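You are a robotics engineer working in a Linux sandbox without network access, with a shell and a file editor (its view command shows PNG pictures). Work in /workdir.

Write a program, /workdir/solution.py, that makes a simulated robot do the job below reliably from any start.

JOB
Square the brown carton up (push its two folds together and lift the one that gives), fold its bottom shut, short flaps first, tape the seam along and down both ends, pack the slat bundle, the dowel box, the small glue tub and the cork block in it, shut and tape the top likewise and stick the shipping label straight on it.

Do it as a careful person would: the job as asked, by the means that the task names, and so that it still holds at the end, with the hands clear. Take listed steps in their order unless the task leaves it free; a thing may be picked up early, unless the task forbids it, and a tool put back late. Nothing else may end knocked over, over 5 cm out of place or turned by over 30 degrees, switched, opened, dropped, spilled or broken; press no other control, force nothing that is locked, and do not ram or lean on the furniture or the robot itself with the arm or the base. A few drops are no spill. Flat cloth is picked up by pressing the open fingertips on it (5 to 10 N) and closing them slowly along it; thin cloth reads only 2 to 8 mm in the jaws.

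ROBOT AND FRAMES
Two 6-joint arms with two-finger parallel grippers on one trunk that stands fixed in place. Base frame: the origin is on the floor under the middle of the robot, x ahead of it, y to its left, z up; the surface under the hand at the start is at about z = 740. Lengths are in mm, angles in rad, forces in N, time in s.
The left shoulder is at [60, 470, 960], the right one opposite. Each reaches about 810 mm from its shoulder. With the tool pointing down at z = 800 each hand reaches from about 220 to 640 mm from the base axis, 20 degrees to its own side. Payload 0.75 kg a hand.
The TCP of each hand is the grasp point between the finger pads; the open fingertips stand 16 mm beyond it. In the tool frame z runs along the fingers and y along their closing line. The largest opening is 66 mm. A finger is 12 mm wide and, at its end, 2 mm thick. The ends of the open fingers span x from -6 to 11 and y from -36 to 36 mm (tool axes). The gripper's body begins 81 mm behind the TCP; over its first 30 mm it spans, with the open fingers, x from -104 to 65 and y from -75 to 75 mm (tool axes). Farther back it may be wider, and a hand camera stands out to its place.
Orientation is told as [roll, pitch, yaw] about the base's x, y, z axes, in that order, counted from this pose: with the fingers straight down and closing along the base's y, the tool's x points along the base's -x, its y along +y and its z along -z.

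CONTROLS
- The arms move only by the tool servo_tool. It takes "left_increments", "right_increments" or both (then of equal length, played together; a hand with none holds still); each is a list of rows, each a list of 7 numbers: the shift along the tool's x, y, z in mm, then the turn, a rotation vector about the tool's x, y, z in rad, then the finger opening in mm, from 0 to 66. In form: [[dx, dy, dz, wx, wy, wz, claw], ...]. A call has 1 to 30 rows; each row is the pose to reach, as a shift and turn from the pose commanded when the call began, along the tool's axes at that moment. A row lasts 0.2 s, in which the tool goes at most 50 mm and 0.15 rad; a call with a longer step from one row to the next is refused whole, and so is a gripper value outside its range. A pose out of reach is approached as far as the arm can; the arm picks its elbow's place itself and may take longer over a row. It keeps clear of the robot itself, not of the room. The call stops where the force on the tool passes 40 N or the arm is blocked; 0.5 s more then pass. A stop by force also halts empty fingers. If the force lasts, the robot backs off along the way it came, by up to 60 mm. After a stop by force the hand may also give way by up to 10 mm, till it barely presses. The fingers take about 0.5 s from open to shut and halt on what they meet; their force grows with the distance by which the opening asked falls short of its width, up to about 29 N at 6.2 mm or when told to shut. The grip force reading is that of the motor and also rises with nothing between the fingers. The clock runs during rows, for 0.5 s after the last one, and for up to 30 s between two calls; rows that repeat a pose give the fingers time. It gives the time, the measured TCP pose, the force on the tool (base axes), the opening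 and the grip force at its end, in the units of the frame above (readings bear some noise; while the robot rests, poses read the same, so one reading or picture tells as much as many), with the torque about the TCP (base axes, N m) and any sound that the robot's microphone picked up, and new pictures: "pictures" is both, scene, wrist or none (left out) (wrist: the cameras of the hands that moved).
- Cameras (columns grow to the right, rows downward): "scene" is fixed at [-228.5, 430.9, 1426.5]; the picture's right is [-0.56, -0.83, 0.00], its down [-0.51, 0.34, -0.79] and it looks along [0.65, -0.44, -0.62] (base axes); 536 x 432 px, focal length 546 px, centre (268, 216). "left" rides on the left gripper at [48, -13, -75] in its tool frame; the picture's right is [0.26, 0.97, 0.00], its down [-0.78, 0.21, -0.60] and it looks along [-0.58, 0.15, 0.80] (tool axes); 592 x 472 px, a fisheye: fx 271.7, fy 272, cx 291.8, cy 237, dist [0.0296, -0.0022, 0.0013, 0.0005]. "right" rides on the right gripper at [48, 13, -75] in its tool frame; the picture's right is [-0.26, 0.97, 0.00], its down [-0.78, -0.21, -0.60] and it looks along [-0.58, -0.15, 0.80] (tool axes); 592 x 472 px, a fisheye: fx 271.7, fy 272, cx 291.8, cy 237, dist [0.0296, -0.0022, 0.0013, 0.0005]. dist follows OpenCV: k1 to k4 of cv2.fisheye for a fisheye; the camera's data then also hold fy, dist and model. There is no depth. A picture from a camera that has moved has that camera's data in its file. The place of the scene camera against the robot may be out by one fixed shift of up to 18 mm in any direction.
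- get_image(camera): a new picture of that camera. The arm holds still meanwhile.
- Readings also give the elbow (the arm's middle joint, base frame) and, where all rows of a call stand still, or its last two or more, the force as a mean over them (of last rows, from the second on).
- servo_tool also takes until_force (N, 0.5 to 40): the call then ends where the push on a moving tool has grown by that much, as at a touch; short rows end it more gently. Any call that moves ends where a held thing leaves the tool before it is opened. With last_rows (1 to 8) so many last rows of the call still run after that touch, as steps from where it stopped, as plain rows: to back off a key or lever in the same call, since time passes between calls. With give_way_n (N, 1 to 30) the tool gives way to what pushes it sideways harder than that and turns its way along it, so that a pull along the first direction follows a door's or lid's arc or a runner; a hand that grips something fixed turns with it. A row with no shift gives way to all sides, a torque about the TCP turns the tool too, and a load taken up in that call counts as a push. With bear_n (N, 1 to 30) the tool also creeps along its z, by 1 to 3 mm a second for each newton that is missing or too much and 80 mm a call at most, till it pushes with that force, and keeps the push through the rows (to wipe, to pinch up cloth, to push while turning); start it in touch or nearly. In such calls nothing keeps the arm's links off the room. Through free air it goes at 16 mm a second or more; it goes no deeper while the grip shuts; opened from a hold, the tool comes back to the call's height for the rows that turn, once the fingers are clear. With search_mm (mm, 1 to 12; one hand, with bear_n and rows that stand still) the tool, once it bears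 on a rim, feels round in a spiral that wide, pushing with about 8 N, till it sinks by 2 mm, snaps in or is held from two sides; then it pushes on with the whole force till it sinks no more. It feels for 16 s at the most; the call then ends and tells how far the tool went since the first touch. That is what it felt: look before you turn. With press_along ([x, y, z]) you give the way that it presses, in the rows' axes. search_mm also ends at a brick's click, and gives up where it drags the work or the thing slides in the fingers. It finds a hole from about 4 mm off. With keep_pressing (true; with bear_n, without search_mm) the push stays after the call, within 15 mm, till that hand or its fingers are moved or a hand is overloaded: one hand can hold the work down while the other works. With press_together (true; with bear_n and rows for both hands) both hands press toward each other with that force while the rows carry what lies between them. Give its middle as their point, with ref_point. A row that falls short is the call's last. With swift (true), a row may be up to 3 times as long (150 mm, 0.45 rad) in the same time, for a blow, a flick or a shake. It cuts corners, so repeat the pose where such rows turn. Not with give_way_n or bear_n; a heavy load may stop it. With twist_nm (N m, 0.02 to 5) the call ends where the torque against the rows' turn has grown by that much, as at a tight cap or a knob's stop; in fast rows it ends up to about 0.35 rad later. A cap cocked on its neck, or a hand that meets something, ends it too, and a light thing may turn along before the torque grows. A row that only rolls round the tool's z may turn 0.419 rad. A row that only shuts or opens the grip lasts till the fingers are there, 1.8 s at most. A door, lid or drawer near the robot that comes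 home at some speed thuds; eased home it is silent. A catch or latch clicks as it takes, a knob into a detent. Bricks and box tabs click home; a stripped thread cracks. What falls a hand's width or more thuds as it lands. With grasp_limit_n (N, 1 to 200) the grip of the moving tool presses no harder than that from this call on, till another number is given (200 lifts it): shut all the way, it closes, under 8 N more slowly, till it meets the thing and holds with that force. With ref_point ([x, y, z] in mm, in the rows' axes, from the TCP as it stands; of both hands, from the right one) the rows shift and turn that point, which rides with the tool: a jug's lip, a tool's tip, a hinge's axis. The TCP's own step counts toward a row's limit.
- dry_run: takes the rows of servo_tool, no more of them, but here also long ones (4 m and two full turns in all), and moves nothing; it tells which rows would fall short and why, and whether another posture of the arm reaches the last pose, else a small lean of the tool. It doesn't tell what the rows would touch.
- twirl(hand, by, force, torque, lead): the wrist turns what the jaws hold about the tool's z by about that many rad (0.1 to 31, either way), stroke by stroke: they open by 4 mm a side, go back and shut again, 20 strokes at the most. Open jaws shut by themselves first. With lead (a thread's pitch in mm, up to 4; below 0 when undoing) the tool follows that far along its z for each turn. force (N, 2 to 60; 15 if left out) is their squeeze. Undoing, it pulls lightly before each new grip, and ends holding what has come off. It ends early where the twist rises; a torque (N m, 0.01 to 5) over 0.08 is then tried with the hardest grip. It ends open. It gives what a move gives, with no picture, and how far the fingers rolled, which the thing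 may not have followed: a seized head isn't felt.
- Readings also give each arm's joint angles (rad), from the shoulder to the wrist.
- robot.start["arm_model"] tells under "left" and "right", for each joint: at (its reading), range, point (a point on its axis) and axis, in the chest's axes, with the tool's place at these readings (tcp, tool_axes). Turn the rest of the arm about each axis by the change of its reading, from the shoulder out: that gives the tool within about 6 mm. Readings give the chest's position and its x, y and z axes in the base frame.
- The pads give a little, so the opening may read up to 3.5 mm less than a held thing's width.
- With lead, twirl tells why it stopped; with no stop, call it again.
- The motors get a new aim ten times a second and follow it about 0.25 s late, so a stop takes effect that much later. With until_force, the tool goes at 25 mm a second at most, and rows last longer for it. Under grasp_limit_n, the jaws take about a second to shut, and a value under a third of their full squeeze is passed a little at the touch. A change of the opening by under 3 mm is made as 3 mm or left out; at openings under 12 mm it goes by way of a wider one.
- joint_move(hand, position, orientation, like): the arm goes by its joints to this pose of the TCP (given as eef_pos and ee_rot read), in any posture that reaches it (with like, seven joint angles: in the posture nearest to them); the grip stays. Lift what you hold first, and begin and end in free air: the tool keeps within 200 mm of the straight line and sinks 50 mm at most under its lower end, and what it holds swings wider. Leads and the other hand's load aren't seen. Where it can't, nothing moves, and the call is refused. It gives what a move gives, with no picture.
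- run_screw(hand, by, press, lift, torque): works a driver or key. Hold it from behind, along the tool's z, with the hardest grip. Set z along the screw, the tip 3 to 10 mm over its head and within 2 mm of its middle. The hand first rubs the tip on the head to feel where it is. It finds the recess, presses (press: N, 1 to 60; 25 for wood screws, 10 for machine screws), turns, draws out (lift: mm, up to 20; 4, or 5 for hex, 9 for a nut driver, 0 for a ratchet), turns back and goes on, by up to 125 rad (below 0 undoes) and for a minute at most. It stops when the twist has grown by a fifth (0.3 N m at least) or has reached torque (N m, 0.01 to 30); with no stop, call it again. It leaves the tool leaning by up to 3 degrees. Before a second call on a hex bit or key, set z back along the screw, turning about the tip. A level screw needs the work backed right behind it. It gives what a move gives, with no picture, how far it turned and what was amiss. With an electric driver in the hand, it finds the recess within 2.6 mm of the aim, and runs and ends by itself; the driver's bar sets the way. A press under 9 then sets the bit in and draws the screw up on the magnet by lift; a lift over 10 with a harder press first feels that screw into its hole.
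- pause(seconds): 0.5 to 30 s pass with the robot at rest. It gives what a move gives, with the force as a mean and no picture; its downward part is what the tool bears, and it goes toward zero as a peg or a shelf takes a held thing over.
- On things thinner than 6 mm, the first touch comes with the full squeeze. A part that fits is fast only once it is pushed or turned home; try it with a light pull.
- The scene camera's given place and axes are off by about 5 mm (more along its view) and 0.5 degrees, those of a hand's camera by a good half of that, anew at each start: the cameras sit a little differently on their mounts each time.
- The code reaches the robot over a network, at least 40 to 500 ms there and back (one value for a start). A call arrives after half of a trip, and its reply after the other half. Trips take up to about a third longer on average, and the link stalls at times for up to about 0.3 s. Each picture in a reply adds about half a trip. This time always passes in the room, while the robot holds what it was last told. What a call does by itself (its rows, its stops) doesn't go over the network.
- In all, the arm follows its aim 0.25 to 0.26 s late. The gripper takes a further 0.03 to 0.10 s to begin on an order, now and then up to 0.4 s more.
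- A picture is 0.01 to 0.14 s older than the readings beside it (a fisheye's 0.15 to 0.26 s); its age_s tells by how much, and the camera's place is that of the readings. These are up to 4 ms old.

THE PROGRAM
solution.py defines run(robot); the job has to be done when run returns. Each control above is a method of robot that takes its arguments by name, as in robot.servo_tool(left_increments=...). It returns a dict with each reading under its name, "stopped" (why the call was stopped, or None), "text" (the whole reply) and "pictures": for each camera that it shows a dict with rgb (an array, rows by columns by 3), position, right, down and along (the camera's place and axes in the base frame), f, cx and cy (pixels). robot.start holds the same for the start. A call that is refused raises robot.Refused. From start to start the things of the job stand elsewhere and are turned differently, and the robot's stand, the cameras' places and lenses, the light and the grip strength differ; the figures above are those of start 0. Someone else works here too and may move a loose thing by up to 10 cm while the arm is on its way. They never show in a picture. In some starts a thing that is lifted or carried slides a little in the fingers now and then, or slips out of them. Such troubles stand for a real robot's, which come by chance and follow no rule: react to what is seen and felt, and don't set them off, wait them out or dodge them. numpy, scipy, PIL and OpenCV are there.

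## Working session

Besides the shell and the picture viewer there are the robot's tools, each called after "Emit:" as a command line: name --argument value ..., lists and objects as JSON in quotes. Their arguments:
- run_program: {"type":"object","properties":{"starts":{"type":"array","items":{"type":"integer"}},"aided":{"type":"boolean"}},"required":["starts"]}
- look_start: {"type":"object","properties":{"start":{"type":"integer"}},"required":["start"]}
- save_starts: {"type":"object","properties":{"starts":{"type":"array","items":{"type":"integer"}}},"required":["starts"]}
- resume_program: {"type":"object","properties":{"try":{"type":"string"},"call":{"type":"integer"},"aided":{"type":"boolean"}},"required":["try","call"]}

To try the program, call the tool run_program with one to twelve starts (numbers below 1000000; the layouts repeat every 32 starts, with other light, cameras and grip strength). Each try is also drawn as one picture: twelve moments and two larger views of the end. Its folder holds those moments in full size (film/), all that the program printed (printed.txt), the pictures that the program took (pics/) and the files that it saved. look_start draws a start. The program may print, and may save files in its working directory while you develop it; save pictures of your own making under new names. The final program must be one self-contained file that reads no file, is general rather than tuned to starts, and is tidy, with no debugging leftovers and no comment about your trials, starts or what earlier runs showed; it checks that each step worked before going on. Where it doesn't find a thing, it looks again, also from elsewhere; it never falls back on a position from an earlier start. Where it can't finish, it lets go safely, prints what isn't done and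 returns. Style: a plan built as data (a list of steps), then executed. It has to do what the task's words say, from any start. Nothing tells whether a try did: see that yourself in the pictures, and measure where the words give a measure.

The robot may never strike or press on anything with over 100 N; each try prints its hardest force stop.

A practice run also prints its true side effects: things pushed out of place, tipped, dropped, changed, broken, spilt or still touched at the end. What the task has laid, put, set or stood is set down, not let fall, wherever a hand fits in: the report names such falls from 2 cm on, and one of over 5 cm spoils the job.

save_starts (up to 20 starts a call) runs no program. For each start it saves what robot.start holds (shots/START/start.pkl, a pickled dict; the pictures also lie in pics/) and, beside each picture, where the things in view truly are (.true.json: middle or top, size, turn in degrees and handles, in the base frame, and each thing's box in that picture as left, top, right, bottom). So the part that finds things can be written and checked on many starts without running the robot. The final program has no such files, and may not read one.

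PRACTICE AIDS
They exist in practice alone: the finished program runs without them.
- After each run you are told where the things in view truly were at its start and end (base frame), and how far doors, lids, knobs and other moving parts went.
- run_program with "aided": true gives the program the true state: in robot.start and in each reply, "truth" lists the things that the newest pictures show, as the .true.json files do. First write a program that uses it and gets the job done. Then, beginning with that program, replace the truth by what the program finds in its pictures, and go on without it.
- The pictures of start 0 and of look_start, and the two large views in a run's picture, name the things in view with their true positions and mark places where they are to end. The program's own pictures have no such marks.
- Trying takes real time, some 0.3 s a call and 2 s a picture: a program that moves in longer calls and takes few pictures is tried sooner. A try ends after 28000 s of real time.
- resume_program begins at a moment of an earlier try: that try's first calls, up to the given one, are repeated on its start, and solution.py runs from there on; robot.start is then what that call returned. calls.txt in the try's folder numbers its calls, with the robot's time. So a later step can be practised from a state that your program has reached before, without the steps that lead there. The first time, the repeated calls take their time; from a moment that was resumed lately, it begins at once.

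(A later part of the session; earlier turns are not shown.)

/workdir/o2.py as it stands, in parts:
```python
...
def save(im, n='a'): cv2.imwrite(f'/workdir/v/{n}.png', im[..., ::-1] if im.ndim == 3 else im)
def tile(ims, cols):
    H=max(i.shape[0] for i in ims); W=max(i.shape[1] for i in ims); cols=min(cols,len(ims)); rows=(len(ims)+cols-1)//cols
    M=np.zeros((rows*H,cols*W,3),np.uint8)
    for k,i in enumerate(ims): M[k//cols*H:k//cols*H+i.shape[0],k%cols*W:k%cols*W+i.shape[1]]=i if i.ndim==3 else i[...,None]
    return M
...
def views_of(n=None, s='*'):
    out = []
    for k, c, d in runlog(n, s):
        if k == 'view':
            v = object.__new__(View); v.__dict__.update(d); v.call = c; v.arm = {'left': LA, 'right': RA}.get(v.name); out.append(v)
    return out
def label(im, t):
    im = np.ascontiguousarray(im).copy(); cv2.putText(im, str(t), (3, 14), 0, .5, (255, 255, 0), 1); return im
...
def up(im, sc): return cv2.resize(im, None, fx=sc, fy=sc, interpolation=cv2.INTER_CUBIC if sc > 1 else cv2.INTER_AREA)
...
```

```bash
cd /workdir && cat src/h_job.py
```

```text
# ---------------------------------------------------------------- steps

WORK_PLACE = planar(392, -65, -33)
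PACK_PLACE = planar(388, 28, -26)
SURVEY = [(0.77, -0.03, 1.59, -0.14, 0.86, 0.88), (1.37, -0.2, 2.03, -1.02, 1.28, -1.73),
          (-0.17, 0.7, 0.85, 0.93, 1.87, -1.22), (-0.09, 0.35, 1.66, 1.17, 1.0, -1.04),
          (-0.44, -0.2, 2.4, 1.33, 1.08, -1.23), (-0.15, 0.55, 1.68, 1.53, 1.42, 1.19),
          (0.7, 0.15, 1.98, 1.29, -0.57, 2.6), (0.45, 0.1, 2.22, -1.01, -0.53, 2.23),
          (0.6, 0.45, 1.1, 0, 1.4, 0.6), (0.85, 0.3, 1.3, 0, 1.6, 0.85), (0, 0.45, 1.1, 0, 1.45, 0),
          (0, 0.1, 1.55, 0, 1.55, 0)]


def survey(job):
    """Looks around from many postures, which shows both how the arms truly stand and where the things are."""
    robot, views = job.robot, []
    for arm in robot.arms:
        robot.jump(arm, HOME)
    for posture in SURVEY:
        robot.swing({arm: [vec(*posture)] for arm in robot.arms}, hold=3)
        views += [robot.look(arm) for arm in robot.arms]
    views.append(robot.look())
    robot.swing({arm: [HOME] for arm in robot.arms}, hold=2)
    calibrate(robot, views)
    job.find_all(views)


def reach(job, options, cartons=(), without=None, enough=20.0):
    """Chooses a path for each arm and takes the hands to their first waypoints."""
    robot = job.robot
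    idle = [arm for arm in robot.arms if arm not in options]
    scenes = [job.scene(carton, without) for carton in cartons or [job.carton]]
    margin, picks = choose(options, scenes, *idle, enough=enough)
    print("  pick", round(margin, 1), picks and {a.name: ([i for i, p in enumerate(options[a]) if p is v[0]], v[1][0]) for a, v in picks.items()})  #dev
    if margin < float(os.environ.get('EX', -2)): explain(options, scenes, *idle)  #dev
    if margin < -2:
        raise Failure("the hands cannot get there")
    for arm, (path, postures) in picks.items():
        if arm.opening != path[0][1]:
            robot.go(arm, path[0][1])
        travel(robot, arm, postures[0], job.scene(job.carton))
    robot.settle(*picks, within=3)
    return {arm: path for arm, (path, _) in picks.items()}


def park(job, *arms):
    for arm in arms:
        travel(job.robot, arm, HOME, job.scene(job.carton))


def part(paths, first, last=None):
    return {arm: path[first:last] for arm, path in paths.items()}


def withdraw(robot, arm, distance=60):
    """Ends a push and draws the hand back, as far as the arm easily can."""
    poses = (arm.aim @ shift(0, 0, -d) for d in np.linspace(distance, 8, 8))
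    robot.go(arm, 0 * Z, next((T for T in poses if continued(arm, arm.q, T) is not None), arm.aim), step=15)


def watch(job, arm, target, distance=330):
    reach(job, {arm: watch_paths(arm, target, distance)})


def break_open(job, ground, styles):
    """Pushes the folds together and lifts the right one. It gives only if the fingertip is on its upper board."""
    robot = job.robot
    left, right = robot.arms
    low, high = (on_fold(ground, 2, styles[arm], 8) for arm, on_fold in zip(robot.arms, (on_low_fold, on_high_fold)))
    robot.move({left: [shift(0, 0, 14) @ low], right: [shift(0, 0, 5) @ high]}, step=12, hold=2)
    robot.settle(left, right)
    robot.move({left: [(low, -5 * Z)], right: [(shift(0, 0, -10) @ high, -5 * Z)]}, step=4, hold=4)
    print('  touch', left.now[2, 3] - low[2, 3], right.now[2, 3] - high[2, 3] + 9.2)  #dev
    low, high = (shift(0, 0, arm.now[2, 3] - T[2, 3]) @ T for arm, T in ((left, low), (right, high)))
    inward = ground[:3, 1]
    ground = shift(8 * inward) @ ground
    for height, force in ((9, 22), (10.5, 22), (7.5, 22), (12, 24), (9.5, 25), (11, 25), (8, 25)):
        robot.move({left: [(low, -2 * Z)], right: [(shift(height * Z) @ high, 0 * Z)]}, step=5, hold=1)
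        robot.go(right, shift(height * Z + 19 * inward) @ high, step=5, hold=2)
        robot.go(right, shift((high[2, 3] + height - right.now[2, 3]) * Z) @ right.aim, hold=2)
        print('  contact', height, right.now[2, 3] - high[2, 3])  #dev
        pressed = right.aim
        robot.move({left: [-force * inward - 2 * Z], right: [force * inward]}, hold=4)
        st('pressed', left, right)  #dev
        robot.go(right, shift(0, 0, 26) @ pressed, step=4, hold=3)
        st('lifted', left, right)  #dev
        if job.observe(lying(ground, 12), tilted(ground)).corner > 7:
            return ground
        robot.move({left: [-2 * Z], right: [(pressed, 0 * Z)]}, step=4, hold=2)
    raise Failure("the fold does not give")


def tilted(ground):
    return lying(ground @ turn(X, -4, LENGTH / 2 * Y), 2)


def square_up(job, overfold=140):
    """Opens the lying carton well past square, since its creases spring back."""
    robot, carton = job.robot, job.carton
    left, right = robot.arms
    ground, flat = ground_of(carton), carton.corner < 7
    angles = [carton.corner, *(a for a in (20, 32, 45, 58, 70, 80, 90) if a > carton.corner + 5), 98]
    beyond = list(np.linspace(105, overfold, 4))
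    styles = list(itertools.product((0, 12, -12, 24, -24), (0, 180)))

    def grounds(slide):
        return [ground @ shift(0, -np.interp(a, (angles[0] + 8, 98), (0, slide)), 0) for a in angles + beyond]

    def ways(slide):
        stages = list(zip(grounds(slide), angles + beyond))
        options = {arm: [[(on_fold(ground, angles[0], style, 8, 45), opening)]
                         + [(on_fold(*stage, style), opening) for stage in stages[:count]] for style in styles]
                   for arm, on_fold, opening, count in ((left, on_low_fold, 0.0, len(angles)), (right, on_high_fold, 66.0, None))}
        for path in options[left]:
            path.append((shift(ground[:3, :3] @ (0, 170, 90)) @ path[-1][0], 0.0))
        return options, [lying(*stage) for stage in stages[:1] + stages]

    def margin(slide):
        options, cartons = ways(slide)
        return choose(options, list(map(job.scene, cartons)))[0] - abs(slide - 130 * flat) / 20

    slide = max((130, 170, 90, 210, 50, 0), key=margin)
    options, cartons = ways(slide)
    paths = reach(job, options, cartons)
    chosen = {arm: styles[[path is paths[arm] for path in options[arm]].index(True)] for arm in paths}
    print('  slide', slide, list(chosen.values()))  #dev
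    if max(gap(ground_of(job.observe()), ground) / vec(15, 5)) > 1:
        raise Failure("the carton has been moved")
    ground = ground_of(job.carton)
    if flat:
        ground = break_open(job, ground, chosen)
    inward = ground[:3, 1]
    stages = list(zip(grounds(slide), angles + beyond))
    lows = [(on_low_fold(*stage, chosen[left]), -6 * inward - Z) for stage in stages[:len(angles)]]
    highs = [(on_high_fold(G, a, chosen[right]), np.interp(a, (45, 58, 98, 105), (6, 3, 3, 0)) * inward
              - np.interp(a, (45, 58, 98, 105), (0, 8, 10, 5)) * Z) for G, a in stages]
    robot.move({left: lows[flat:], right: highs[flat:len(lows)]}, step=7, hold=2)
    robot.move({left: [0 * Z], right: [-10 * Z]}, hold=2)
    rel(job, '98', left, right)  #dev
    robot.go(left, *(shift(out * inward + up * Z) @ left.aim for out, up in ((15, 4), (110, 45), (170, 90))), step=15)
    robot.go(right, *highs[len(lows):], step=8, hold=4)
    rel(job, 'over', left, right)  #dev
    back = [on_high_fold(stages[-1][0], a, chosen[right], up=up) for a, up in ((120, 0), (104, 0), (95, 2), (88, 20), (84, 70))]
    robot.go(right, *back[:2], 0 * Z, *back[2:], step=7, hold=2)
    job.observe(lying(stages[-1][0], 84))


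def stand_up(job):
    """Stands the lying carton on its top flaps at the work place."""
    goal = shift(0, 0, TABLE + 2 + HEIGHT / 2 + FLAP) @ WORK_PLACE
    stages = ((0.15, 70), (0.4, 100), (0.7, 90), (1, 45), (1, 0))
    carry(job, [shift(0, 0, height) @ blend(job.carton.T, goal, t) for t, height in stages], bend=14)


def carry(job, poses, bend=0):
    """Pinches a long flap with the hand that is better placed and takes the carton through these poses."""
    robot = job.robot
    cartons = [job.carton.changed(T=T) for T in (job.carton.T, job.carton.T, *poses, poses[-1])]
    paths = pinch_paths(cartons[1:-1], bend)
    arm = max(robot.arms, key=lambda arm: choose({arm: paths}, list(map(job.scene, cartons)))[0])
    park(job, robot.other(arm))
    path = reach(job, {arm: paths}, cartons)[arm]
    robot.go(arm, path[1][0], step=15, hold=2)
    robot.go(arm, 0.0, hold=4)
    robot.go(arm, *path[2:-2], step=14, hold=2)
    grip = inv(job.observe(cartons[-3]).T) @ arm.aim
    robot.go(arm, poses[-2] @ grip, step=10)
    robot.go(arm, poses[-1] @ grip, step=8, hold=2)
    robot.settle(arm, within=3)
    robot.go(arm, path[-1][1], hold=3)
    withdraw(robot, arm, 70)
    job.observe(cartons[-1])


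def slide_to_work(job):
    goal = shift(0, 0, job.carton.T[2, 3]) @ WORK_PLACE
    carry(job, [blend(job.carton.T, goal, t) for t in (0.5, 1)])


def fold_short_flaps(job):
    """Creases both short flaps; the right hand stays on the far one."""
    robot, carton = job.robot, job.carton.changed(corner=90)
    left, right = robot.arms
    angles = np.linspace(0, 93, 9)
    options = {left: short_flap_paths(carton, 3, angles), right: short_flap_paths(carton, 1, angles)}
    paths = reach(job, options, [carton.folded(angle) for angle in (0, 0, *angles)])
    robot.move(paths, step=7)
    robot.call("pause", seconds=15)
    robot.go(left, *paths[left][-2:-5:-1], (paths[left][-5][0], 0 * Z), backed(paths[left][-5], 40), step=10)
    job.observe(carton.changed(flaps=np.r_[0, 94, 0, 55, carton.flaps[4:]]))


def lever(job, i):
    """Tips a long flap over the short ones with the left hand; gives a function that takes the hand away again."""
    robot, carton, left = job.robot, job.carton, job.robot.left
    cartons = [carton.folded(90, *(angle, -5)[::1 - i]) for angle in [0] * 7 + [35] * 3]
    path = reach(job, {left: lever_paths(carton, i)}, cartons)[left]
    robot.go(left, *path, step=6, hold=2)
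    rel(job, 'lever', left, robot.right)  #dev

    def leave():
        moved = job.carton.hinge(i) @ inv(carton.hinge(i))
        robot.go(left, *((moved @ T, opening, 0 * Z) for T, opening, _ in path[-2:-5:-1] + path[2::-1]), step=8)

    return leave


def tuck_front_flap(job):
    """Bends the front flap a little over the far short flap, which would else rise into its way."""
    leave = lever(job, 2)
    job.robot.call("pause", seconds=15)
    job.observe(job.carton.folded(94, 0, 38))
    leave()
    job.observe(job.carton.changed(flaps=np.r_[0, 94, 12, 66, job.carton.flaps[4:]]))


def fold_front_flap(job):
    robot, angles = job.robot, np.linspace(job.carton.flaps[2], 90, 10)
    left, right = robot.arms
    leave = lever(job, 0)
    withdraw(robot, right, 40)
    carton = job.observe(job.carton.folded(88, 33, angles[0]))
    cartons = [carton.folded(90, 35, angle) for angle in (0, 0, *angles)]
    path = reach(job, {right: front_flap_paths(carton, angles)}, cartons)[right]
    robot.move({right: path, left: [left.push - push * (1, 1, 0) for _, _, push in path]}, step=7)
    robot.go(right, -22 * Z)
    if job.observe(carton.folded(90, 35, 90)).flaps[2] < 80:
        raise Failure("the front flap does not go down")
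    leave()
    job.observe(job.carton.folded(90, 10, 90))


def fold_back_flap(job):
    robot, carton, angles = job.robot, job.carton.folded(90), np.linspace(0, 90, 10)
    left, right = robot.arms
    paths = reach(job, {left: back_flap_paths(carton, angles)}, [carton.folded(90, a, 90) for a in (0, 0, *angles, 90, 90)])
    paths[right] = [right.push - push * (1, 1, 0) for _, _, push in paths[left]]
    robot.move(paths, step=7, hold=2)
    rel(job, 'back', left, right)  #dev
    withdraw(robot, right)
    job.observe(carton.folded(90, 90, 90))


def pick(job, arm, name, ways, hold):
    """Takes a thing up; ways gives the paths down to it, and hold is the tool's pose in the thing's axes."""
    robot = job.robot
    for _ in range(6):
        T = job.locate(name)
        path = reach(job, {arm: ways(T)}, without=name, enough=10)[arm]
        seen = job.locate(name)
        if max(gap(seen, T) / vec(15, 6)) > 1:
            continue
        high, low, grasp = (seen @ inv(T) @ waypoint[0] for waypoint in path)
        for waypoint in (low, grasp):
            robot.go(arm, waypoint, step=12, hold=2)
            robot.settle(arm)
        robot.go(arm, 0.0, hold=6, grasp_limit_n=SQUEEZES[name])
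        st('grip', arm)  #dev
        job.hold(arm, name, inv(hold))
        try:
            if arm.width > 12:
                robot.go(arm, low, high, step=10)
                return
        except Slip:
            job.locate(name); st('slip', arm)  #dev
        job.let_go(arm, path[0][1])
        robot.go(arm, high)
    raise Failure(f"the {name} does not stay in the hand")


def set_down(job, arm, paths, opening=66.0):
    """Lowers what the hand holds along one of these paths, lets go of it and returns the way it came."""
    robot = job.robot
    path = reach(job, {arm: [[(T, 0.0) for T, _ in path] for path in paths]}, enough=10)[arm]
    robot.go(arm, *path[1:-1], step=15, hold=2)
    robot.settle(arm)
    robot.go(arm, path[-1], step=6, hold=2)
    st('down', arm); job.peek(job.held[arm][0])  #dev
    job.let_go(arm, opening)
    robot.go(arm, *(T for T, _ in path[-2::-1]), step=15, grasp_limit_n=200)


def take_gun(job):
    job.gun_place = job.locate("gun")
    pick(job, job.robot.right, "gun", gun_paths, GUN_HOLD)


def tape_seam(job):
    """Tapes up the far wall, along the seam and down the near wall; the tape is heard as it unrolls and is cut."""
    robot, carton = job.robot, job.carton
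    left, right = robot.arms

    def stroke(*places):
        robot.heard = ""
        robot.go(right, *(roller_at(carton, *place) for place in places), step=5, hold=3)
        if not right.push.any():
            robot.settle(right, within=3)
        'DRY' in globals() or print(places[-1], ((right.now - right.aim)[:3, 3] @ carton.T[:3, :3]).round(), right.width, robot.heard)  #dev
        return robot.heard

    outline = [(145, -10, -2), (130, 70, 0), (35, 59, 10)]
    reach(job, {right: [[roller_at(carton, *place) for place in outline]]})
    for force in (11, 15, 19):
        stroke((126, -10, -2), (126, -10, -2, -force))
        if "rip" in stroke((126, 42, -2, -force)):
            break
        stroke((145, 42, -2), (145, -10, -2))
    else:
        raise Failure("the tape does not stick")
    stroke((128, 42, -2), (132, 70, 0))
    stroke((107, 68, 8))
    stroke((107, 59, 8), (107, 59, 8, 0, -14))
    stroke((35, 59, 10, 0, -14))
    withdraw(robot, left)
    robot.move(reach(job, {left: pin_paths(carton)}), step=8)
    rel(job, 'pin', left, right)  #dev
    stroke((-111, 59, 12, 0, -14))
    stroke((-111, 59, 12), (-113, 65, 12), (-134, 64, 45))
    stroke((-134, 46, 62))
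    stroke((-126, 46, 62, 8))
    stroke((-126, 0, 62, 8))
    if not any("snap" in stroke((-126, 0, tilt, force)) for tilt, force in ((46, 8), (40, 10), (34, 13))):
        raise Failure("the tape is not cut")
    robot.go(right, *(roller_at(carton, *place) for place in ((-150, 0, 40), (-145, 85, 36), (60, 120, 10))), step=12)
    rel(job, 'end', left, right)  #dev


def return_gun(job):
    robot = job.robot
    left, right = robot.arms
    withdraw(robot, left)
    park(job, left)
    set_down(job, right, gun_paths(job.gun_place), 44.0)
    job.locate("gun")
    park(job, right)


def turn_over(job):
    robot, carton = job.robot, job.observe()
    left, right = robot.arms
    air = planar(420, 0, -24, TABLE + 220)
    goal = shift(0, 0, TABLE + 49) @ PACK_PLACE @ turn(Y, 180)
    ways = []
    for sense in (1, -1):
        poses = [carton.T, carton.T, blend(shift(0, 0, 40) @ carton.T, air, 0.2),
                 *(air @ turn(Y, sense * angle, -30 * Z) for angle in range(0, 181, 30)), shift(0, 0, 50) @ goal, goal, goal]
        cartons = [carton.changed(T=T) for T in poses]
        options = {left: [squeeze_path(cartons, 1, 0.0, (0.7, aside)) for aside in (0, 0.3, -0.3)],
                   right: [squeeze_path(cartons, -1, 32.0, slant, -sense * roll)
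                           for slant in ((0.08, 0.04), (0.12, 0), (0.09, 0.1)) for roll in (90, 105, 120, 75, -90)]}
        ways.append((choose(options, list(map(job.scene, cartons)))[0], options, cartons))
    _, options, cartons = max(ways, key=lambda way: way[0])
    paths = reach(job, options, cartons, enough=12)
    robot.move({arm: [path[1][0], *np.linspace(0 * Z, path[1][2], 8)] for arm, path in paths.items()}, step=6, hold=2)
    robot.move(part(paths, 2, -1), step=10, hold=2)
    robot.move({arm: [*np.linspace(arm.push, 0 * Z, 8), path[-1]] for arm, path in paths.items()}, step=8)
    job.observe(cartons[-1].turned_over().turned_round())


def bring_near(job, name, offset):
    """Moves an item that cannot be taken the way it is packed to a free spot where it can."""
    arm, T = job.robot.left, job.locate(name)
    scene = job.scene(job.carton, without=name)

    def margin(T, lean, offset=0.0, count=None):
        return choose({arm: grasp_paths(name, T, lean, offset)[:count]}, [scene], enough=8)[0]

    def room(T):
        balls = box_balls(SIZES[name])
        return scene.distance(np.c_[apply(T, balls[:, :3]), balls[:, 3]], aloft=True)

    if margin(T, PACK_LEAN, offset) < 0:
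        lean = max((35, 43, 50, 12), key=lambda lean: margin(T, lean))
        spots = [planar(*spot, T[2, 3]) for spot in itertools.product((380, 430, 480), range(220, 620, 60), range(0, 180, 45))]
        spot = max(sorted(spots, key=room)[-30:], key=lambda T: min(room(T) - 20, margin(T, lean, 0, 2), margin(T, PACK_LEAN, offset, 2)))
        pick(job, arm, name, lambda T: grasp_paths(name, T, lean), top_hold(name, lean))
        set_down(job, arm, grasp_paths(name, shift(0, 0, 2) @ spot, lean)[:2])


def pack(job, name, column, row, below, offset):
    left, right = job.robot.arms
    park(job, right)
    bring_near(job, name, offset)
    pick(job, left, name, lambda T: grasp_paths(name, T, PACK_LEAN, offset), top_hold(name, PACK_LEAN, offset))
    job.carton = Carton(job.observe().T, 90)
    set_down(job, left, [stow_path(job.carton, name, column, row, below, offset)], min(left.width + 14, 66.0))
    job.peek(name)  #dev
    del job.things[name]


def label_places(carton):
    return [carton.T @ planar(0, -34, yaw, HEIGHT / 2 + 2) for yaw in (90, -90)]


def take_label(job):
    robot, right = job.robot, job.robot.right
    scenes = [job.scene(job.observe())]
    holds = [hold for hold in label_holds()
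             if any(choose({right: label_paths(T, [hold])}, scenes)[0] > 6 for T in label_places(job.carton))]
    T = job.locate("label")
    path = reach(job, {right: label_paths(T, holds)}, enough=10)[right]
    robot.go(right, path[1], step=10, hold=2)
    robot.settle(right)
    robot.go(right, 0.0, hold=5)
    job.hold(right, "label", inv(path[1][0]) @ T)
    robot.go(right, path[2], step=6, hold=2)


def stick_label(job):
    """Lays the label on; the left hand tacks it down before the right one lets go, and then presses all over it."""
    robot = job.robot
    left, right = robot.arms
    grip = job.held[right][1]
    paths = [[(T, 0.0) for T, _ in path[::-1]] for place in label_places(job.carton)
             for path in label_paths(shift(0, 0, 6) @ place, [inv(grip)])]
    _, (down, _), (out, _) = reach(job, {right: paths})[right]
    robot.go(right, down, step=6, hold=2)
    robot.settle(right)
    right.cargo, place = right.cargo[:0], shift(0, 0, -6) @ down @ grip
    tack = reach(job, {left: press_paths(place, [(0, 25)])})[left]
    robot.go(left, *tack[:4], step=6, hold=2)
    job.let_go(right, (shift(0, 0, 5) @ down, 12.0))
    robot.go(right, shift(0, 0, 5) @ out, step=6)
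    robot.go(left, *tack[4:], step=6)
    del job.things["label"]
    park(job, right)
    robot.move(reach(job, {left: press_paths(place, list(itertools.product((-18, 18), range(-44, 45, 22))))}), step=8)
    park(job, left)
```

```bash
cd /workdir && cat dev/devtools.py dev/stubs.py dev/y1.py mk.sh o.sh da.sh dryall.py pt1.py tipfit.py o2.py sub.py
```

```text
import pickle, os, glob, time, traceback
np.set_printoptions(precision=2, suppress=True, linewidth=200)
LOG = []; TRUTH = {}; DEV = dict(calls=0, quiet=True, time=0)
_call = Robot.call
def _devcall(self, control, **a):
    r = _call(self, control, **a)
    DEV['calls'] += 1
    DEV['time'] = r.get('time', DEV['time'])
    for t in r.get('truth') or []: TRUTH[t['name']] = dict(t, seen=DEV['calls'])
    extra = [l for l in r['text'].split('\n') if not l.startswith(('left_', 'right_', 'time', 'chest', 'taken', 'stops so far', 'heard: rip', 'left joints', 'right joints'))]
    extra += [l for l in r['text'].split('\n') if l.startswith(('left_', 'right_')) and l.split(':')[0].split('_', 1)[1] not in ('eef_pos', 'ee_rot', 'contact_force', 'mean force', 'ft_torque', 'width', 'gripper_force', 'joint angles', 'elbow')]
    if extra or r['stopped']: print('  !', DEV['calls'], r['stopped'], extra)
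    return r
Robot.call = _devcall
_play = Robot.play
def _devplay(self, tracks, **o):
    before = {a.name: a.q for a in tracks}
    r = _play(self, tracks, **o)
    LOG.append(('play', DEV['calls'], {a.name: dict(q0=before[a.name], rows=np.array([x[0] for x in tracks[a]]), trim=a.trim.copy(), q=a.joints + a.offset, now=a.now, aim=a.aim, force=a.force, torque=a.torque, width=a.width, stopped=r) for a in tracks}))
    return r
Robot.play = _devplay
_look = Robot.look
def _devlook(self, arm=None):
    v = _look(self, arm)
    LOG.append(('view', DEV['calls'], dict({k: x for k, x in vars(v).items() if k != 'arm'}, name=arm.name if arm else 'scene', truth=dict(TRUTH), step=DEV.get('step'), hands={a.name: (a.now, a.joints + a.offset, a.width) for a in self.arms})))
    return v
Robot.look = _devlook
def st(tag, *arms):
    for a in arms:
        print(f"{tag} #{DEV['calls']} {a.name[0]}", a.now[:3, 3].round(0), 'err', (a.now - a.aim)[:3, 3].round(1), np.degrees(rotvec(a.now @ inv(a.aim))).round(1), 'F', a.force.round(0), 'w', a.width, a.squeeze)
def tr(tag='', *more):
    o = []
    for n, t in TRUTH.items():
        if t['seen'] < DEV['calls']: continue
        if 'now' in t: o.append(''.join(w[0] for w in n.split()[2:]) + f"={t['now']:.0f}")
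        elif n == 'brown carton' or any(m in n for m in more): o.insert(0, f"{n.split()[-1]} {t['centre']} yaw {t['yaw']} tilt {t['tilt']}")
    print('  T', tag, f"#{DEV['calls']}", ' '.join(o))
def dump_state(job):
    link = job.robot.link; job.robot.link = None
    try: s = pickle.dumps(_flat(job))
    finally: job.robot.link = link
    return s
def _flat(o, memo=None):
    memo = {} if memo is None else memo
    if type(o).__name__ in globals() and hasattr(o, '__dict__') and type(o) is globals()[type(o).__name__]:
        if id(o) in memo: return ('@ref', id(o))
        memo[id(o)] = 1; return ('@obj', id(o), type(o).__name__, {k: _flat(v, memo) for k, v in vars(o).items()})
    if isinstance(o, dict): return ('@dict', [(_flat(k, memo), _flat(v, memo)) for k, v in o.items()])
    if isinstance(o, (list, tuple)): return ('@seq', type(o), [_flat(v, memo) for v in o])
    return o
def _unflat(o, memo):
    if not isinstance(o, tuple): return o
    if o[0] == '@ref': return memo[o[1]]
    if o[0] == '@dict': return {_unflat(k, memo): _unflat(v, memo) for k, v in o[1]}
    if o[0] == '@seq': return o[1](_unflat(v, memo) for v in o[2])
    x = memo[o[1]] = object.__new__(globals()[o[2]])
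    for k, v in o[3].items(): x.__dict__[k] = _unflat(v, memo)
    return x
def checkpoint(job, name):
    pickle.dump((dump_state(job), DEV['calls'], dict(TRUTH), name), open(f"ck_{DEV['time']:.1f}_{job.robot.right.reading[0, 3]:.0f}.pkl", 'wb'))
    print(f"CK {name} call {DEV['calls']} t={DEV['time']:.0f}")
def restore(link):
    """job and the name of the last finished step, if this is a resumed try"""
    for t in link.start.get('truth') or []: TRUTH[t['name']] = dict(t, seen=0)
    if link.start['time'] < 0.3: return None, None
    fs = [(abs(float(f.split('_')[-2]) - link.start['time']) + abs(float(f.split('_')[-1][:-4]) - link.start['right_eef_pos'][0]) // 2, -os.path.getmtime(f), f) for f in glob.glob('/workdir/runs/*/ck_*.pkl') if f.split('/')[-2].split('start')[1].split('_')[0] == os.getcwd().split('start')[1].split('_')[0]]
    f = min(fs); s, DEV['calls'], t, name = pickle.load(open(f[2], 'rb')); print('restored', f[2][14:], name, round(f[0], 2))
    for k, v in t.items(): TRUTH.setdefault(k, v)
    job = upgrade(_unflat(pickle.loads(s), {})); job.robot.link = link
    for a in job.robot.arms:
        a.read(link.start)
        for k in ('push', 'pushing'): a.__dict__.setdefault(k, np.zeros(3))
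        a.__dict__.setdefault('cargo', np.zeros((0, 4))); a.__dict__.setdefault('synced', False)
    return job, name
def run_steps(link, make, steps):
    job, done = restore(link)
    if job is None: job = make(link)
    names = steps.split()
    try:
        for s in names[names.index(done) + 1 if done else 0:]:
            DEV['step'] = s; globals()[s](job); checkpoint(job, s)
    except Failure as e: print('FAILURE', DEV['step'], e)
    except Exception: print(traceback.format_exc()[-900:])
    finally: pickle.dump(LOG, open('log.pkl', 'wb'))
import builtins
def print(*a, **k):
    with open('out.txt', 'a') as f: builtins.print(*a, file=f, **k)

BIAS = vec(0, -5, 2)
NAMES = dict(slat='slat bundle', dowel='dowel box', tub='small glue tub', cork='cork block', gun='red tape gun', label='shipping label')
def true_pose(name):
    t = TRUTH[NAMES.get(name, name)]; return pose(t['centre'] + BIAS, rot(Z, t['yaw']))
def explain(options, scenes, idle=None):
    """what limits each arm's best path, and the hand-hand distance"""
    tracks = []
    for arm, paths in options.items():
        rs = [rate(arm, p, scenes) for p in paths]; k = int(np.argmax([r[0] for r in rs])); m, qs = rs[k]; p = paths[k]
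        print(arm.name, [round(max(-99, r[0])) for r in rs])
        if qs is None:
            for n, w in enumerate(p): print('   ', n, [(q.round(1).tolist(), round(ease(arm, q))) for q in arm.postures(w[0])])
            continue
        print('  ease', [round(ease(arm, q)) for q in qs]); print('  dist', [round(s.distance(arm_balls(arm, q, 0)[len(FINGER_BALLS):])) for q, s in zip(qs, itertools.cycle(scenes))])
        d, n, B = min((s.distance(b[None]), n, tuple(b)) for n, (q, s) in enumerate(zip(qs, itertools.cycle(scenes))) for b in arm_balls(arm, q, 0)[len(FINGER_BALLS):]); print('  ball', n, np.round(B), apply(inv(arm.fk(qs[n])), B[:3]).round())
        tracks.append([loaded_balls(arm, q, w[1]) for q, w in zip(qs, p)])
    if idle and tracks: tracks.append([loaded_balls(idle, idle.q, idle.width)] * len(tracks[0]))
    if len(tracks) == 2: print('  hands', [round(d) for d in map(ball_distance, *tracks)])
def true_carton(since=3):
    fresh = {n[13:]: t for n, t in TRUTH.items() if n.startswith('brown carton') and 'centre' in t and t['seen'] >= max(x['seen'] for x in TRUTH.values()) - since}
    sides = ['back', 'right', 'front', 'left']
    a = [180 - t['now'] if n == 'back wall' else t['now'] for n, t in fresh.items() if n.endswith('wall')]
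    names = [s + ' wall' if s != 'front' else '' for s in sides] + [f'{s} {e} flap' for e in ('bottom', 'top') for s in sides]
    c = Carton(np.eye(4), np.mean(a) if a else 90, [TRUTH.get('brown carton ' + n, {}).get('now', 0) for n in names[4:]])
    P = np.array([(T[:3, 3], fresh[n]['centre'] + BIAS) for n, (T, _) in zip(names, c.boxes()) if n in fresh]); m = P.mean(0)
    U, _, V = np.linalg.svd((P[:, 1] - m[1]).T @ (P[:, 0] - m[0])); R = U @ np.diag([1, 1, np.linalg.det(U @ V)]) @ V
    return c.changed(T=pose(m[1] - R @ m[0], R))

def nearest_telling(c, like):
    return min((c, c.turned_round(), c.turned_over(), c.turned_over().turned_round()), key=lambda k: gap(k.T, like.T)[1])
def tell(c): return f"{c.T[:3, 3].round(0)} yaw {heading(c.T[:3, 0]):.1f} z {c.T[:3, 2].round(2)} corner {c.corner:.1f} {c.flaps.round(0)}"
def rel(job, tag, *arms):
    R = job.carton.T[:3, :3]
    for a in arms: job.robot.look(a)
    c = nearest_telling(true_carton(len(arms) - 1), job.carton)
    print(tag, f"#{DEV['calls']}", *[f"{((a.now - a.aim)[:3, 3] @ R).round()} F{(a.force @ R).round()} w{a.width:.0f}" for a in arms], '|', tell(c))
def upgrade(job):
    if hasattr(job, 'bot'): job.robot = job.__dict__.pop('bot')
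    job.robot.__dict__.setdefault('heard', '')
    if not hasattr(job, 'things'):
        job.things = {k: (true_pose(k), vec(*TRUTH[n]['size'])) for k, n in NAMES.items() if k != 'label'}; job.held = {}
        job.things.update(feeder=(true_pose('label') @ shift(0, 14, -37), vec(120, 146, 76)), card=(pose((797, 0, 873), rot(Y, 30)), vec(10, 420, 300)))
    if 'feeder' in job.things: job.things = {**{k: v[0] for k, v in job.things.items() if k in NAMES}, 'label': true_pose('label'), 'leaflet': job.things['card'][0]}
    return job
class Job:
    def __init__(s, link): s.robot = Robot(link); s.held = {}
    def find_all(s, views):
        for v, e in zip(views, [e for e in LOG if e[0] == 'view']): e[2]['T'] = v.T
        s.things = {k: true_pose(k) for k in NAMES}; t = TRUTH.get('leaflet', dict(centre=[797, 0, 873], yaw=-90))
        s.things['leaflet'] = pose(t['centre'], rot(Z, t['yaw'] + 90) @ rot(Y, 30)); t = TRUTH['brown carton']
        s.carton = lying(planar(*(t['centre'] + BIAS)[:2], t['yaw'] + 90, TABLE), 2)
    def scene(s, carton, without=None): return Solids(carton.boxes() + [b for n, T in s.things.items() if n != without for b in boxes_of(n, T)])
    def observe(s, expected=None, *others):
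        s.carton = expected or s.carton
        if 'DRY' in globals(): return s.carton
        for a in (None, *s.robot.arms): s.robot.look(a)
        s.carton = nearest_telling(true_carton(2), s.carton); print('  C', f"#{DEV['calls']}", tell(s.carton))
        return s.carton
    def locate(s, name):
        if 'DRY' in globals(): return s.things[name]
        s.robot.look(s.robot.right if name in ('gun', 'label') else s.robot.left); t = TRUTH[NAMES[name]]; print('  L', name, t['seen'] == DEV['calls'], t['centre'], t['yaw'], t['tilt'])
        s.things[name] = true_pose(name); return true_pose(name)
    def peek(s, name):
        s.robot.look(s.robot.right if name in ('gun', 'label') else s.robot.left); t = TRUTH[NAMES[name]]; print('  P', name, t['seen'] == DEV['calls'], apply(inv(s.carton.T), t['centre'] + BIAS).round(), round(t['yaw'] - heading(s.carton.T[:3, 0])), t['tilt'])
    def hold(s, arm, name, grip):
        balls = GUN_BALLS if name == 'gun' else np.array([(0, 20, -20, 50.)]) if name == 'label' else box_balls(SIZES[name])
        s.held[arm] = (name, grip, s.things.pop(name)); arm.load, arm.cargo = (WEIGHTS[name], grip[:3, 3]), np.c_[apply(grip, balls[:, :3]), balls[:, 3]]
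    def let_go(s, arm, opening):
        name, grip, size = s.held.pop(arm); s.things[name] = arm.aim @ grip; arm.load, arm.cargo = (0, 0 * Z), np.zeros((0, 4))
        s.robot.go(arm, opening, hold=3)
def p1(j): pack(j, 'slat', -42, 0, 0, 36)
def p2(j): pack(j, 'dowel', 42, 26, 0, 10)
def p3(j): pack(j, 'tub', -42, 36, 30, 0)
def p4(j): pack(j, 'cork', 42, 26, 34, 10)
slide2, short2, front2, back2, take2, tape2, return2 = slide_to_work, fold_short_flaps, fold_front_flap, fold_back_flap, take_gun, tape_seam, return_gun
def looks(j):
    for a in j.robot.arms: watch(j, a, j.carton.T[:3, 3])
    j.observe()
looks2 = looks
ALL = 'survey square_up looks stand_up looks2 fold_short_flaps fold_front_flap fold_back_flap take_gun tape_seam return_gun turn_over p1 p2 p3 p4 slide2 short2 tuck_front_flap front2 back2 take2 tape2 return2 take_label stick_label'
STEPS = ALL.split(' fold_short')[0]
def run(link): run_steps(link, Job, STEPS)
#!/bin/bash
cd /workdir; cat src/*.py dev/devtools.py $(for f in "$@"; do echo dev/$f.py; done) > solution.py; python3 -m py_compile solution.py
#!/bin/bash
/workdir/out.sh ${1:-40} 400 | sed 's/array//g; s/[][()]//g; s/\.,//g; s/\. / /g; s/-0 /0 /g; s/np.float64//g; s/  */ /g' | cut -c1-${2:-170}
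#!/bin/bash
cd /workdir; export EX=${EX:--999} OMP_NUM_THREADS=1 OPENBLAS_NUM_THREADS=1
timeout 560 python3 dryall.py "list($1)[::2]" "${@:2}" > /tmp/d0.txt 2>&1 & timeout 560 python3 dryall.py "list($1)[1::2]" "${@:2}" > /tmp/d1.txt 2>&1; wait; cat /tmp/d0.txt /tmp/d1.txt | sort -s -n
"""dryall.py LAYOUTS STEPS: kinematic run on layouts from shots"""
import sys, glob, os, builtins
exec(compile(open('/workdir/solution.py').read(), 'solution.py', 'exec'))
print = builtins.print; os.chdir('/tmp'); DRY = True
ROWS = [0]
def _set(a, q):
    a.q, a.aim, a.joints = q, a.fk(q), q - a.offset; a.reading = a.fk(a.joints)
def play(self, tracks, **o):
    ROWS[0] += max(map(len, tracks.values())) + 3
    ms = []
    for k in range(max(map(len, tracks.values()))):
        ms.append(ball_distance(*[loaded_balls(a, a.q, a.opening) for a in self.arms]))
        for a, rows in tracks.items():
            q, w, a.push = rows[min(k, len(rows) - 1)]
            d = gap(a.aim, a.fk(q))
            if d[0] > 48 or d[1] > 8.3 or abs(q - a.q).max() > .5: print('LONG ROW', a.name, d, q - a.q)
            _set(a, q); a.opening = w; a.width = 30 if w == 0 and ('grasp_limit_n' in o or a.load[0]) else w
    L, R = self.arms; m = ball_distance(*[loaded_balls(a, a.q, a.opening) for a in self.arms])
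    m = min(m, *ms)
    if m < 8: print('HANDS CLOSE', round(m), 'bare', round(ball_distance(*[arm_balls(a, a.q, a.opening) for a in self.arms])))
def jump(self, a, q): os.environ.get("J") and print("J", a.name, a.q, q, a.aim[:3, 3].round(), a.fk(q)[:3, 3].round()); _set(a, q); a.synced = True; ROWS[0] += 8
Robot.play, Robot.jump, Robot.look, Robot.call = play, jump, lambda *a: None, lambda *a, **k: dict(text='', stopped=None)
Robot.heard = property(lambda s: 'rip snap', lambda s, v: None)
Job.peek = st = rel = tr = gun_now = lambda *a: None
import json
def make(s):
    d = pickle.load(open(f'/workdir/shots/{s}/start.pkl', 'rb')); TRUTH.clear()
    for c in ['scene', 'left', 'right']:
        for t in json.load(open(f'/workdir/shots/{s}/pics/000_{c}.true.json'))['things']: TRUTH.setdefault(t['name'], dict(t, seen=0))
    for k, v in json.load(open('/workdir/extra.json')).get(str(s), {}).items(): TRUTH.setdefault(k, v)
    if 'brown carton' not in TRUTH:
        g = ground_of(true_carton()); TRUTH['brown carton'] = dict(centre=g[:3, 3] - BIAS, yaw=heading(g[:3, 0]) - 90, seen=0)
    l = TRUTH['shipping label']['centre']
    TRUTH.setdefault('red tape gun', dict(centre=[520, l[1] + 170, 769], yaw=8)); TRUTH.setdefault('small glue tub', dict(centre=[600, 400, 757], yaw=8))
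    job = Job(type('L', (), dict(start=d))); job.find_all([])
    for a in job.robot.arms: _set(a, HOME)
    return job
for s in eval(sys.argv[1]):
    job = make(s); out = []
    print = lambda *a: out.append(str(a[1]) if a[0] == '  pick' and not os.environ.get('V') else ' '.join(map(str, a))) if a[0] not in ('  touch', '  contact') else 0
    for n in (sys.argv[2] if len(sys.argv) > 2 else ALL[7:]).split():
        out.append('|' + n); t = time.time()
        try: globals()[n](job)
        except Failure as e: out.append(f'FAIL {e}'); break
        if time.time() - t > 8: out.append(f'({time.time() - t:.0f}s)')
    builtins.print(s, *out, flush=True, sep=os.environ.get('V') and '\n' or ' ')
from tipfit import *
import time
NAMES = dict(slat='slat bundle', dowel='dowel box', tub='small glue tub', cork='cork block', gun='red tape gun', label='shipping label', carton='brown carton', leaflet='leaflet')
def prep(vs,more=()):
    for cam in ('left','right','scene'):
        t=table_tint([v for v in vs if v.name==cam])
        for v in [*vs,*more]:
            if v.name==cam: classify(v,t)
def tpose(th,k):
    t=th.get(NAMES[k])
    if t is None: return None
    return planar(*t['centre'][:2],t['yaw']+90*(k in('carton','leaflet')),TABLE+LOOKS[k][0])
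PAL=np.array([(0,0,0),(90,90,140),(0,0,255),(0,200,0),(150,120,120),(230,190,60),(255,120,0),(255,0,0),(255,255,255)],np.uint8)
def overlay(v,boxes,sc=1):
    im=up(v.rgb,sc).copy()
    for T,size in boxes:
        p=apply(T,edge_pieces(size)); k=in_sight(v,p.mean(1),boxes)
        for a,b in (((v.project(p[k])+.5)*sc-.5)*16).astype(int): cv2.line(im,tuple(a),tuple((a+b)//2),(0,255,255),1,cv2.LINE_AA,4)
    return im
if __name__=='__main__':
  for s in (0,2,5,9,19):
    r,vs=survey_of(82,s); t0=time.time(); prep(vs); th=vs[-1].truth; print(s,round(time.time()-t0,1))
    for k in LOOKS:
        t0=time.time(); c=list(search(vs,k)); t1=time.time(); G=tpose(th,k); T=c[0][1]
        if k=='carton' and T[0,0]<0: T=T@turn(Z,180,-75*Y)
        T,share=fit_thing(vs,k,T,vec(12,12,8,.1,.1,8))
        print(f'  {k:8}',np.round([a for a,b in c],2),f'{share:.2f}',T[:3,3].round() if G is None else f"{(T-G)[:3,3].round(1)} {wrap(heading(T[:,0])-heading(G[:,0]),180 if k in SIZES and k!='label' else 360):.1f}",f'{t1-t0:.1f}s {time.time()-t1:.1f}s')
from o2 import *
def survey_of(n,s):
    d=pickle.load(open(f'/workdir/shots/{s}/start.pkl','rb'))
    robot=Robot(type('L',(),dict(start=d)))
    vs=[v for v in views_of(n,s) if v.step=='survey']
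    for v in vs: v.arm={'left':robot.left,'right':robot.right}.get(v.name)
    return robot,vs
def tips(w,A):
    g=np.percentile([v.rgb[...,0] for v in w],70,axis=0)
    v0=object.__new__(View); v0.__dict__.update(vars(w[0])); v0.T=A.mount; out=[]
    for side in (-1,1):
        P=vec(9,side*34,16); uv=v0.project(P); a,b=uv.astype(int)
        sub=cv2.resize(g[b-25:b+25,a-25:a+25],None,fx=4,fy=4); m=sub<(sub.max()+sub.min())/2
        ys,xs=np.nonzero(m); d=unit(v0.project(P+(0,-side*.6,1))-uv); k=np.argmax(xs*d[0]+ys*d[1])
        out.append((P,uv,vec(xs[k],ys[k])/4-.375+(a-25,b-25),sub))
    return v0,out
if __name__=='__main__':
  ims=[]
  for s in (0,2,5,9,19):
    robot,vs=survey_of(82,s)
    for A in robot.arms:
        v0,t=tips([v for v in vs if v.arm is A],A)
        x=np.array(open(rundir(82,s)+'/out.txt').read().split('[')[1].split(']')[0].split(),float)[6+12*(A.name=='right'):][:6]
        v0.T=A.mount@nudge(x)
        print(s,A.name,*[f'{(seen-uv).round(1)} vs {(v0.project(P)-uv).round(1)}' for P,uv,seen,_ in t]); ims+=[k[3].astype(np.uint8) for k in t]
  save(tile([up(i,.5) for i in ims],10))
import glob, pickle, os, json, sys
for f in sorted(glob.glob('/workdir/src/*.py')): exec(compile(open(f).read(), f, 'exec'))
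np.set_printoptions(precision=2, suppress=True, linewidth=200)
def shot(s):
    d = pickle.load(open(f'/workdir/shots/{s}/start.pkl', 'rb')); th = {}
    for c in ['scene', 'left', 'right']:
        for t in json.load(open(f'/workdir/shots/{s}/pics/000_{c}.true.json'))['things']: th.setdefault(t['name'], dict(t))
    return d, th
def rundir(n=None, s='*'):
    if n is None: n = max(int(d.split('_')[0]) for d in os.listdir('/workdir/runs'))
    return sorted(glob.glob(f"/workdir/runs/{int(n):03d}_start{s}") or glob.glob(f"/workdir/runs/{int(n):03d}_*"))[0]
def runlog(n=None, s='*'): return pickle.load(open(rundir(n, s) + '/log.pkl', 'rb'))
def save(im, n='a'): cv2.imwrite(f'/workdir/v/{n}.png', im[..., ::-1] if im.ndim == 3 else im)
def tile(ims, cols):
    H=max(i.shape[0] for i in ims); W=max(i.shape[1] for i in ims); cols=min(cols,len(ims)); rows=(len(ims)+cols-1)//cols
    M=np.zeros((rows*H,cols*W,3),np.uint8)
    for k,i in enumerate(ims): M[k//cols*H:k//cols*H+i.shape[0],k%cols*W:k%cols*W+i.shape[1]]=i if i.ndim==3 else i[...,None]
    return M
_d = shot(15)[0]; LA, RA = Arm('left', _d), Arm('right', _d)
def views_of(n=None, s='*'):
    out = []
    for k, c, d in runlog(n, s):
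        if k == 'view':
            v = object.__new__(View); v.__dict__.update(d); v.call = c; v.arm = {'left': LA, 'right': RA}.get(v.name); out.append(v)
    return out
def label(im, t):
    im = np.ascontiguousarray(im).copy(); cv2.putText(im, str(t), (3, 14), 0, .5, (255, 255, 0), 1); return im
def panels(T, wall=2, flaps={}):
    """dict name -> (pose, size) ; pose origin at panel centre"""
    out = {}; t = 3.5
    P = T @ shift(-110, 0, t / 2)
    for name, w, a in (('f', 220, wall), ('r', 150, 180 - wall), ('b', 220, wall), ('l', 150, 0)):
        M = P @ shift(w / 2, 0, -t / 2); h = 45.5 if w == 220 else 42
        out[name + 'w'] = (M, vec(w, 2 * h, t))
        for e, s in (('b', -1), ('t', 1)):
            out[name + e + 'f'] = (M @ shift(0, s * h, 0) @ turn(X, s * flaps.get(name + e + 'f', 0)) @ shift(0, s * 37.5, 0), vec(w - 6, 75, t))
        P = P @ shift(w, 0, 0) @ turn(Y, -a)
    return out
def draw_box(im, v, T, size, col=(0, 255, 0), sc=1):
    c = np.array([[x, y, z] for x in (-.5, .5) for y in (-.5, .5) for z in (-.5, .5)]) * size
    for i in range(8):
        for k in (1, 2, 4):
            if not i & k:
                p = (v.project(apply(T, np.linspace(c[i], c[i | k], 12))) + .5) * sc - .5
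                cv2.polylines(im, [np.clip(p * 16, -1e6, 1e6).astype(np.int32)], False, col, 1, cv2.LINE_AA, 4)
def up(im, sc): return cv2.resize(im, None, fx=sc, fy=sc, interpolation=cv2.INTER_CUBIC if sc > 1 else cv2.INTER_AREA)
def show(n, calls, cols=3, sc=1, crop=None, s='*'):
    ims = []
    for v in views_of(n, s):
        if calls is None or v.call in calls:
            im = v.rgb if crop is None else v.rgb[crop[1]:crop[3], crop[0]:crop[2]]
            ims.append(label(up(im, sc), f'{v.call}{v.name}'))
    save(tile(ims, cols))
def rectify(v, T, x0, x1, y0, y1, sc=3, grid=20):
    xs, ys = np.arange(x0, x1, 1 / sc), np.arange(y1, y0, -1 / sc)
    G = np.stack([*np.meshgrid(xs, ys), np.zeros((len(ys), len(xs)))], -1)
    uv = v.project(apply(T, G)).astype(np.float32); im = cv2.remap(v.rgb, uv[..., 0], uv[..., 1], cv2.INTER_CUBIC)
    if grid:
        for x in range(int(np.ceil(x0 / grid)) * grid, int(x1), grid):
            cv2.putText(im, str(x), (int((x - x0) * sc) - 8, 10), 0, .35, (255, 255, 0), 1)
            for y in range(int(np.ceil(y0 / grid)) * grid, int(y1), grid):
                cv2.circle(im, (int((x - x0) * sc), int((y1 - y) * sc)), 1, (0, 255, 0), -1)
                cv2.putText(im, str(y), (0, int((y1 - y) * sc) + 4), 0, .35, (255, 255, 0), 1)
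    return im
def explain(options, scenes):
    """what limits each arm's best path, and the hand-hand distance"""
    tracks = []
    for arm, paths in options.items():
        rs = [rate(arm, p, scenes) for p in paths]; k = int(np.argmax([r[0] for r in rs])); m, qs = rs[k]; p = paths[k]
        print(arm.name, [round(max(-99, r[0])) for r in rs])
        if qs is None:
            for n, w in enumerate(p): print('   ', n, [(q.round(1).tolist(), round(ease(arm, q))) for q in arm.postures(w[0])])
            continue
        print('  ease', [round(ease(arm, q)) for q in qs]); print('  dist', [round(s.distance(arm_balls(arm, q, 0)[len(FINGER_BALLS):])) for q, s in zip(qs, itertools.cycle(scenes))])
        tracks.append([loaded_balls(arm, q, w[1]) for q, w in zip(qs, p)])
    if len(tracks) == 2: print('  hands', [round(d) for d in map(ball_distance, *tracks)])
def sub(f,a,b,n=None):
    f='/workdir/'+f; s=open(f).read(); assert a in s,(f,a); open(f,'w').write(s.replace(a,b))
def cut(f,a,b,new):
    """replace from the start of a up to (not including) b; b None = end of file"""
    f='/workdir/'+f; s=open(f).read(); i=s.index(a); j=s.index(b,i+1) if b else len(s); open(f,'w').write(s[:i]+new+s[j:])
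```

```bash
cd /workdir && rm -f v/a.png && cat > /tmp/t.py <<'E'
from o2 import *
vs=[v for v in views_of(82,2) if v.step=='survey']
save(tile([label(up(v.rgb,.5),f'{i}{v.name}') for i,v in enumerate(vs)],5))
E
./py /tmp/t.py; ls runs | tail -8; du -sh runs; df -h . | tail -1
```

```text
079_start15
080_start15
081_start15
082_start0
082_start19
082_start2
082_start5
082_start9
2.0G	runs
/dev/vda        252G  3.7G   78G   5% /
```

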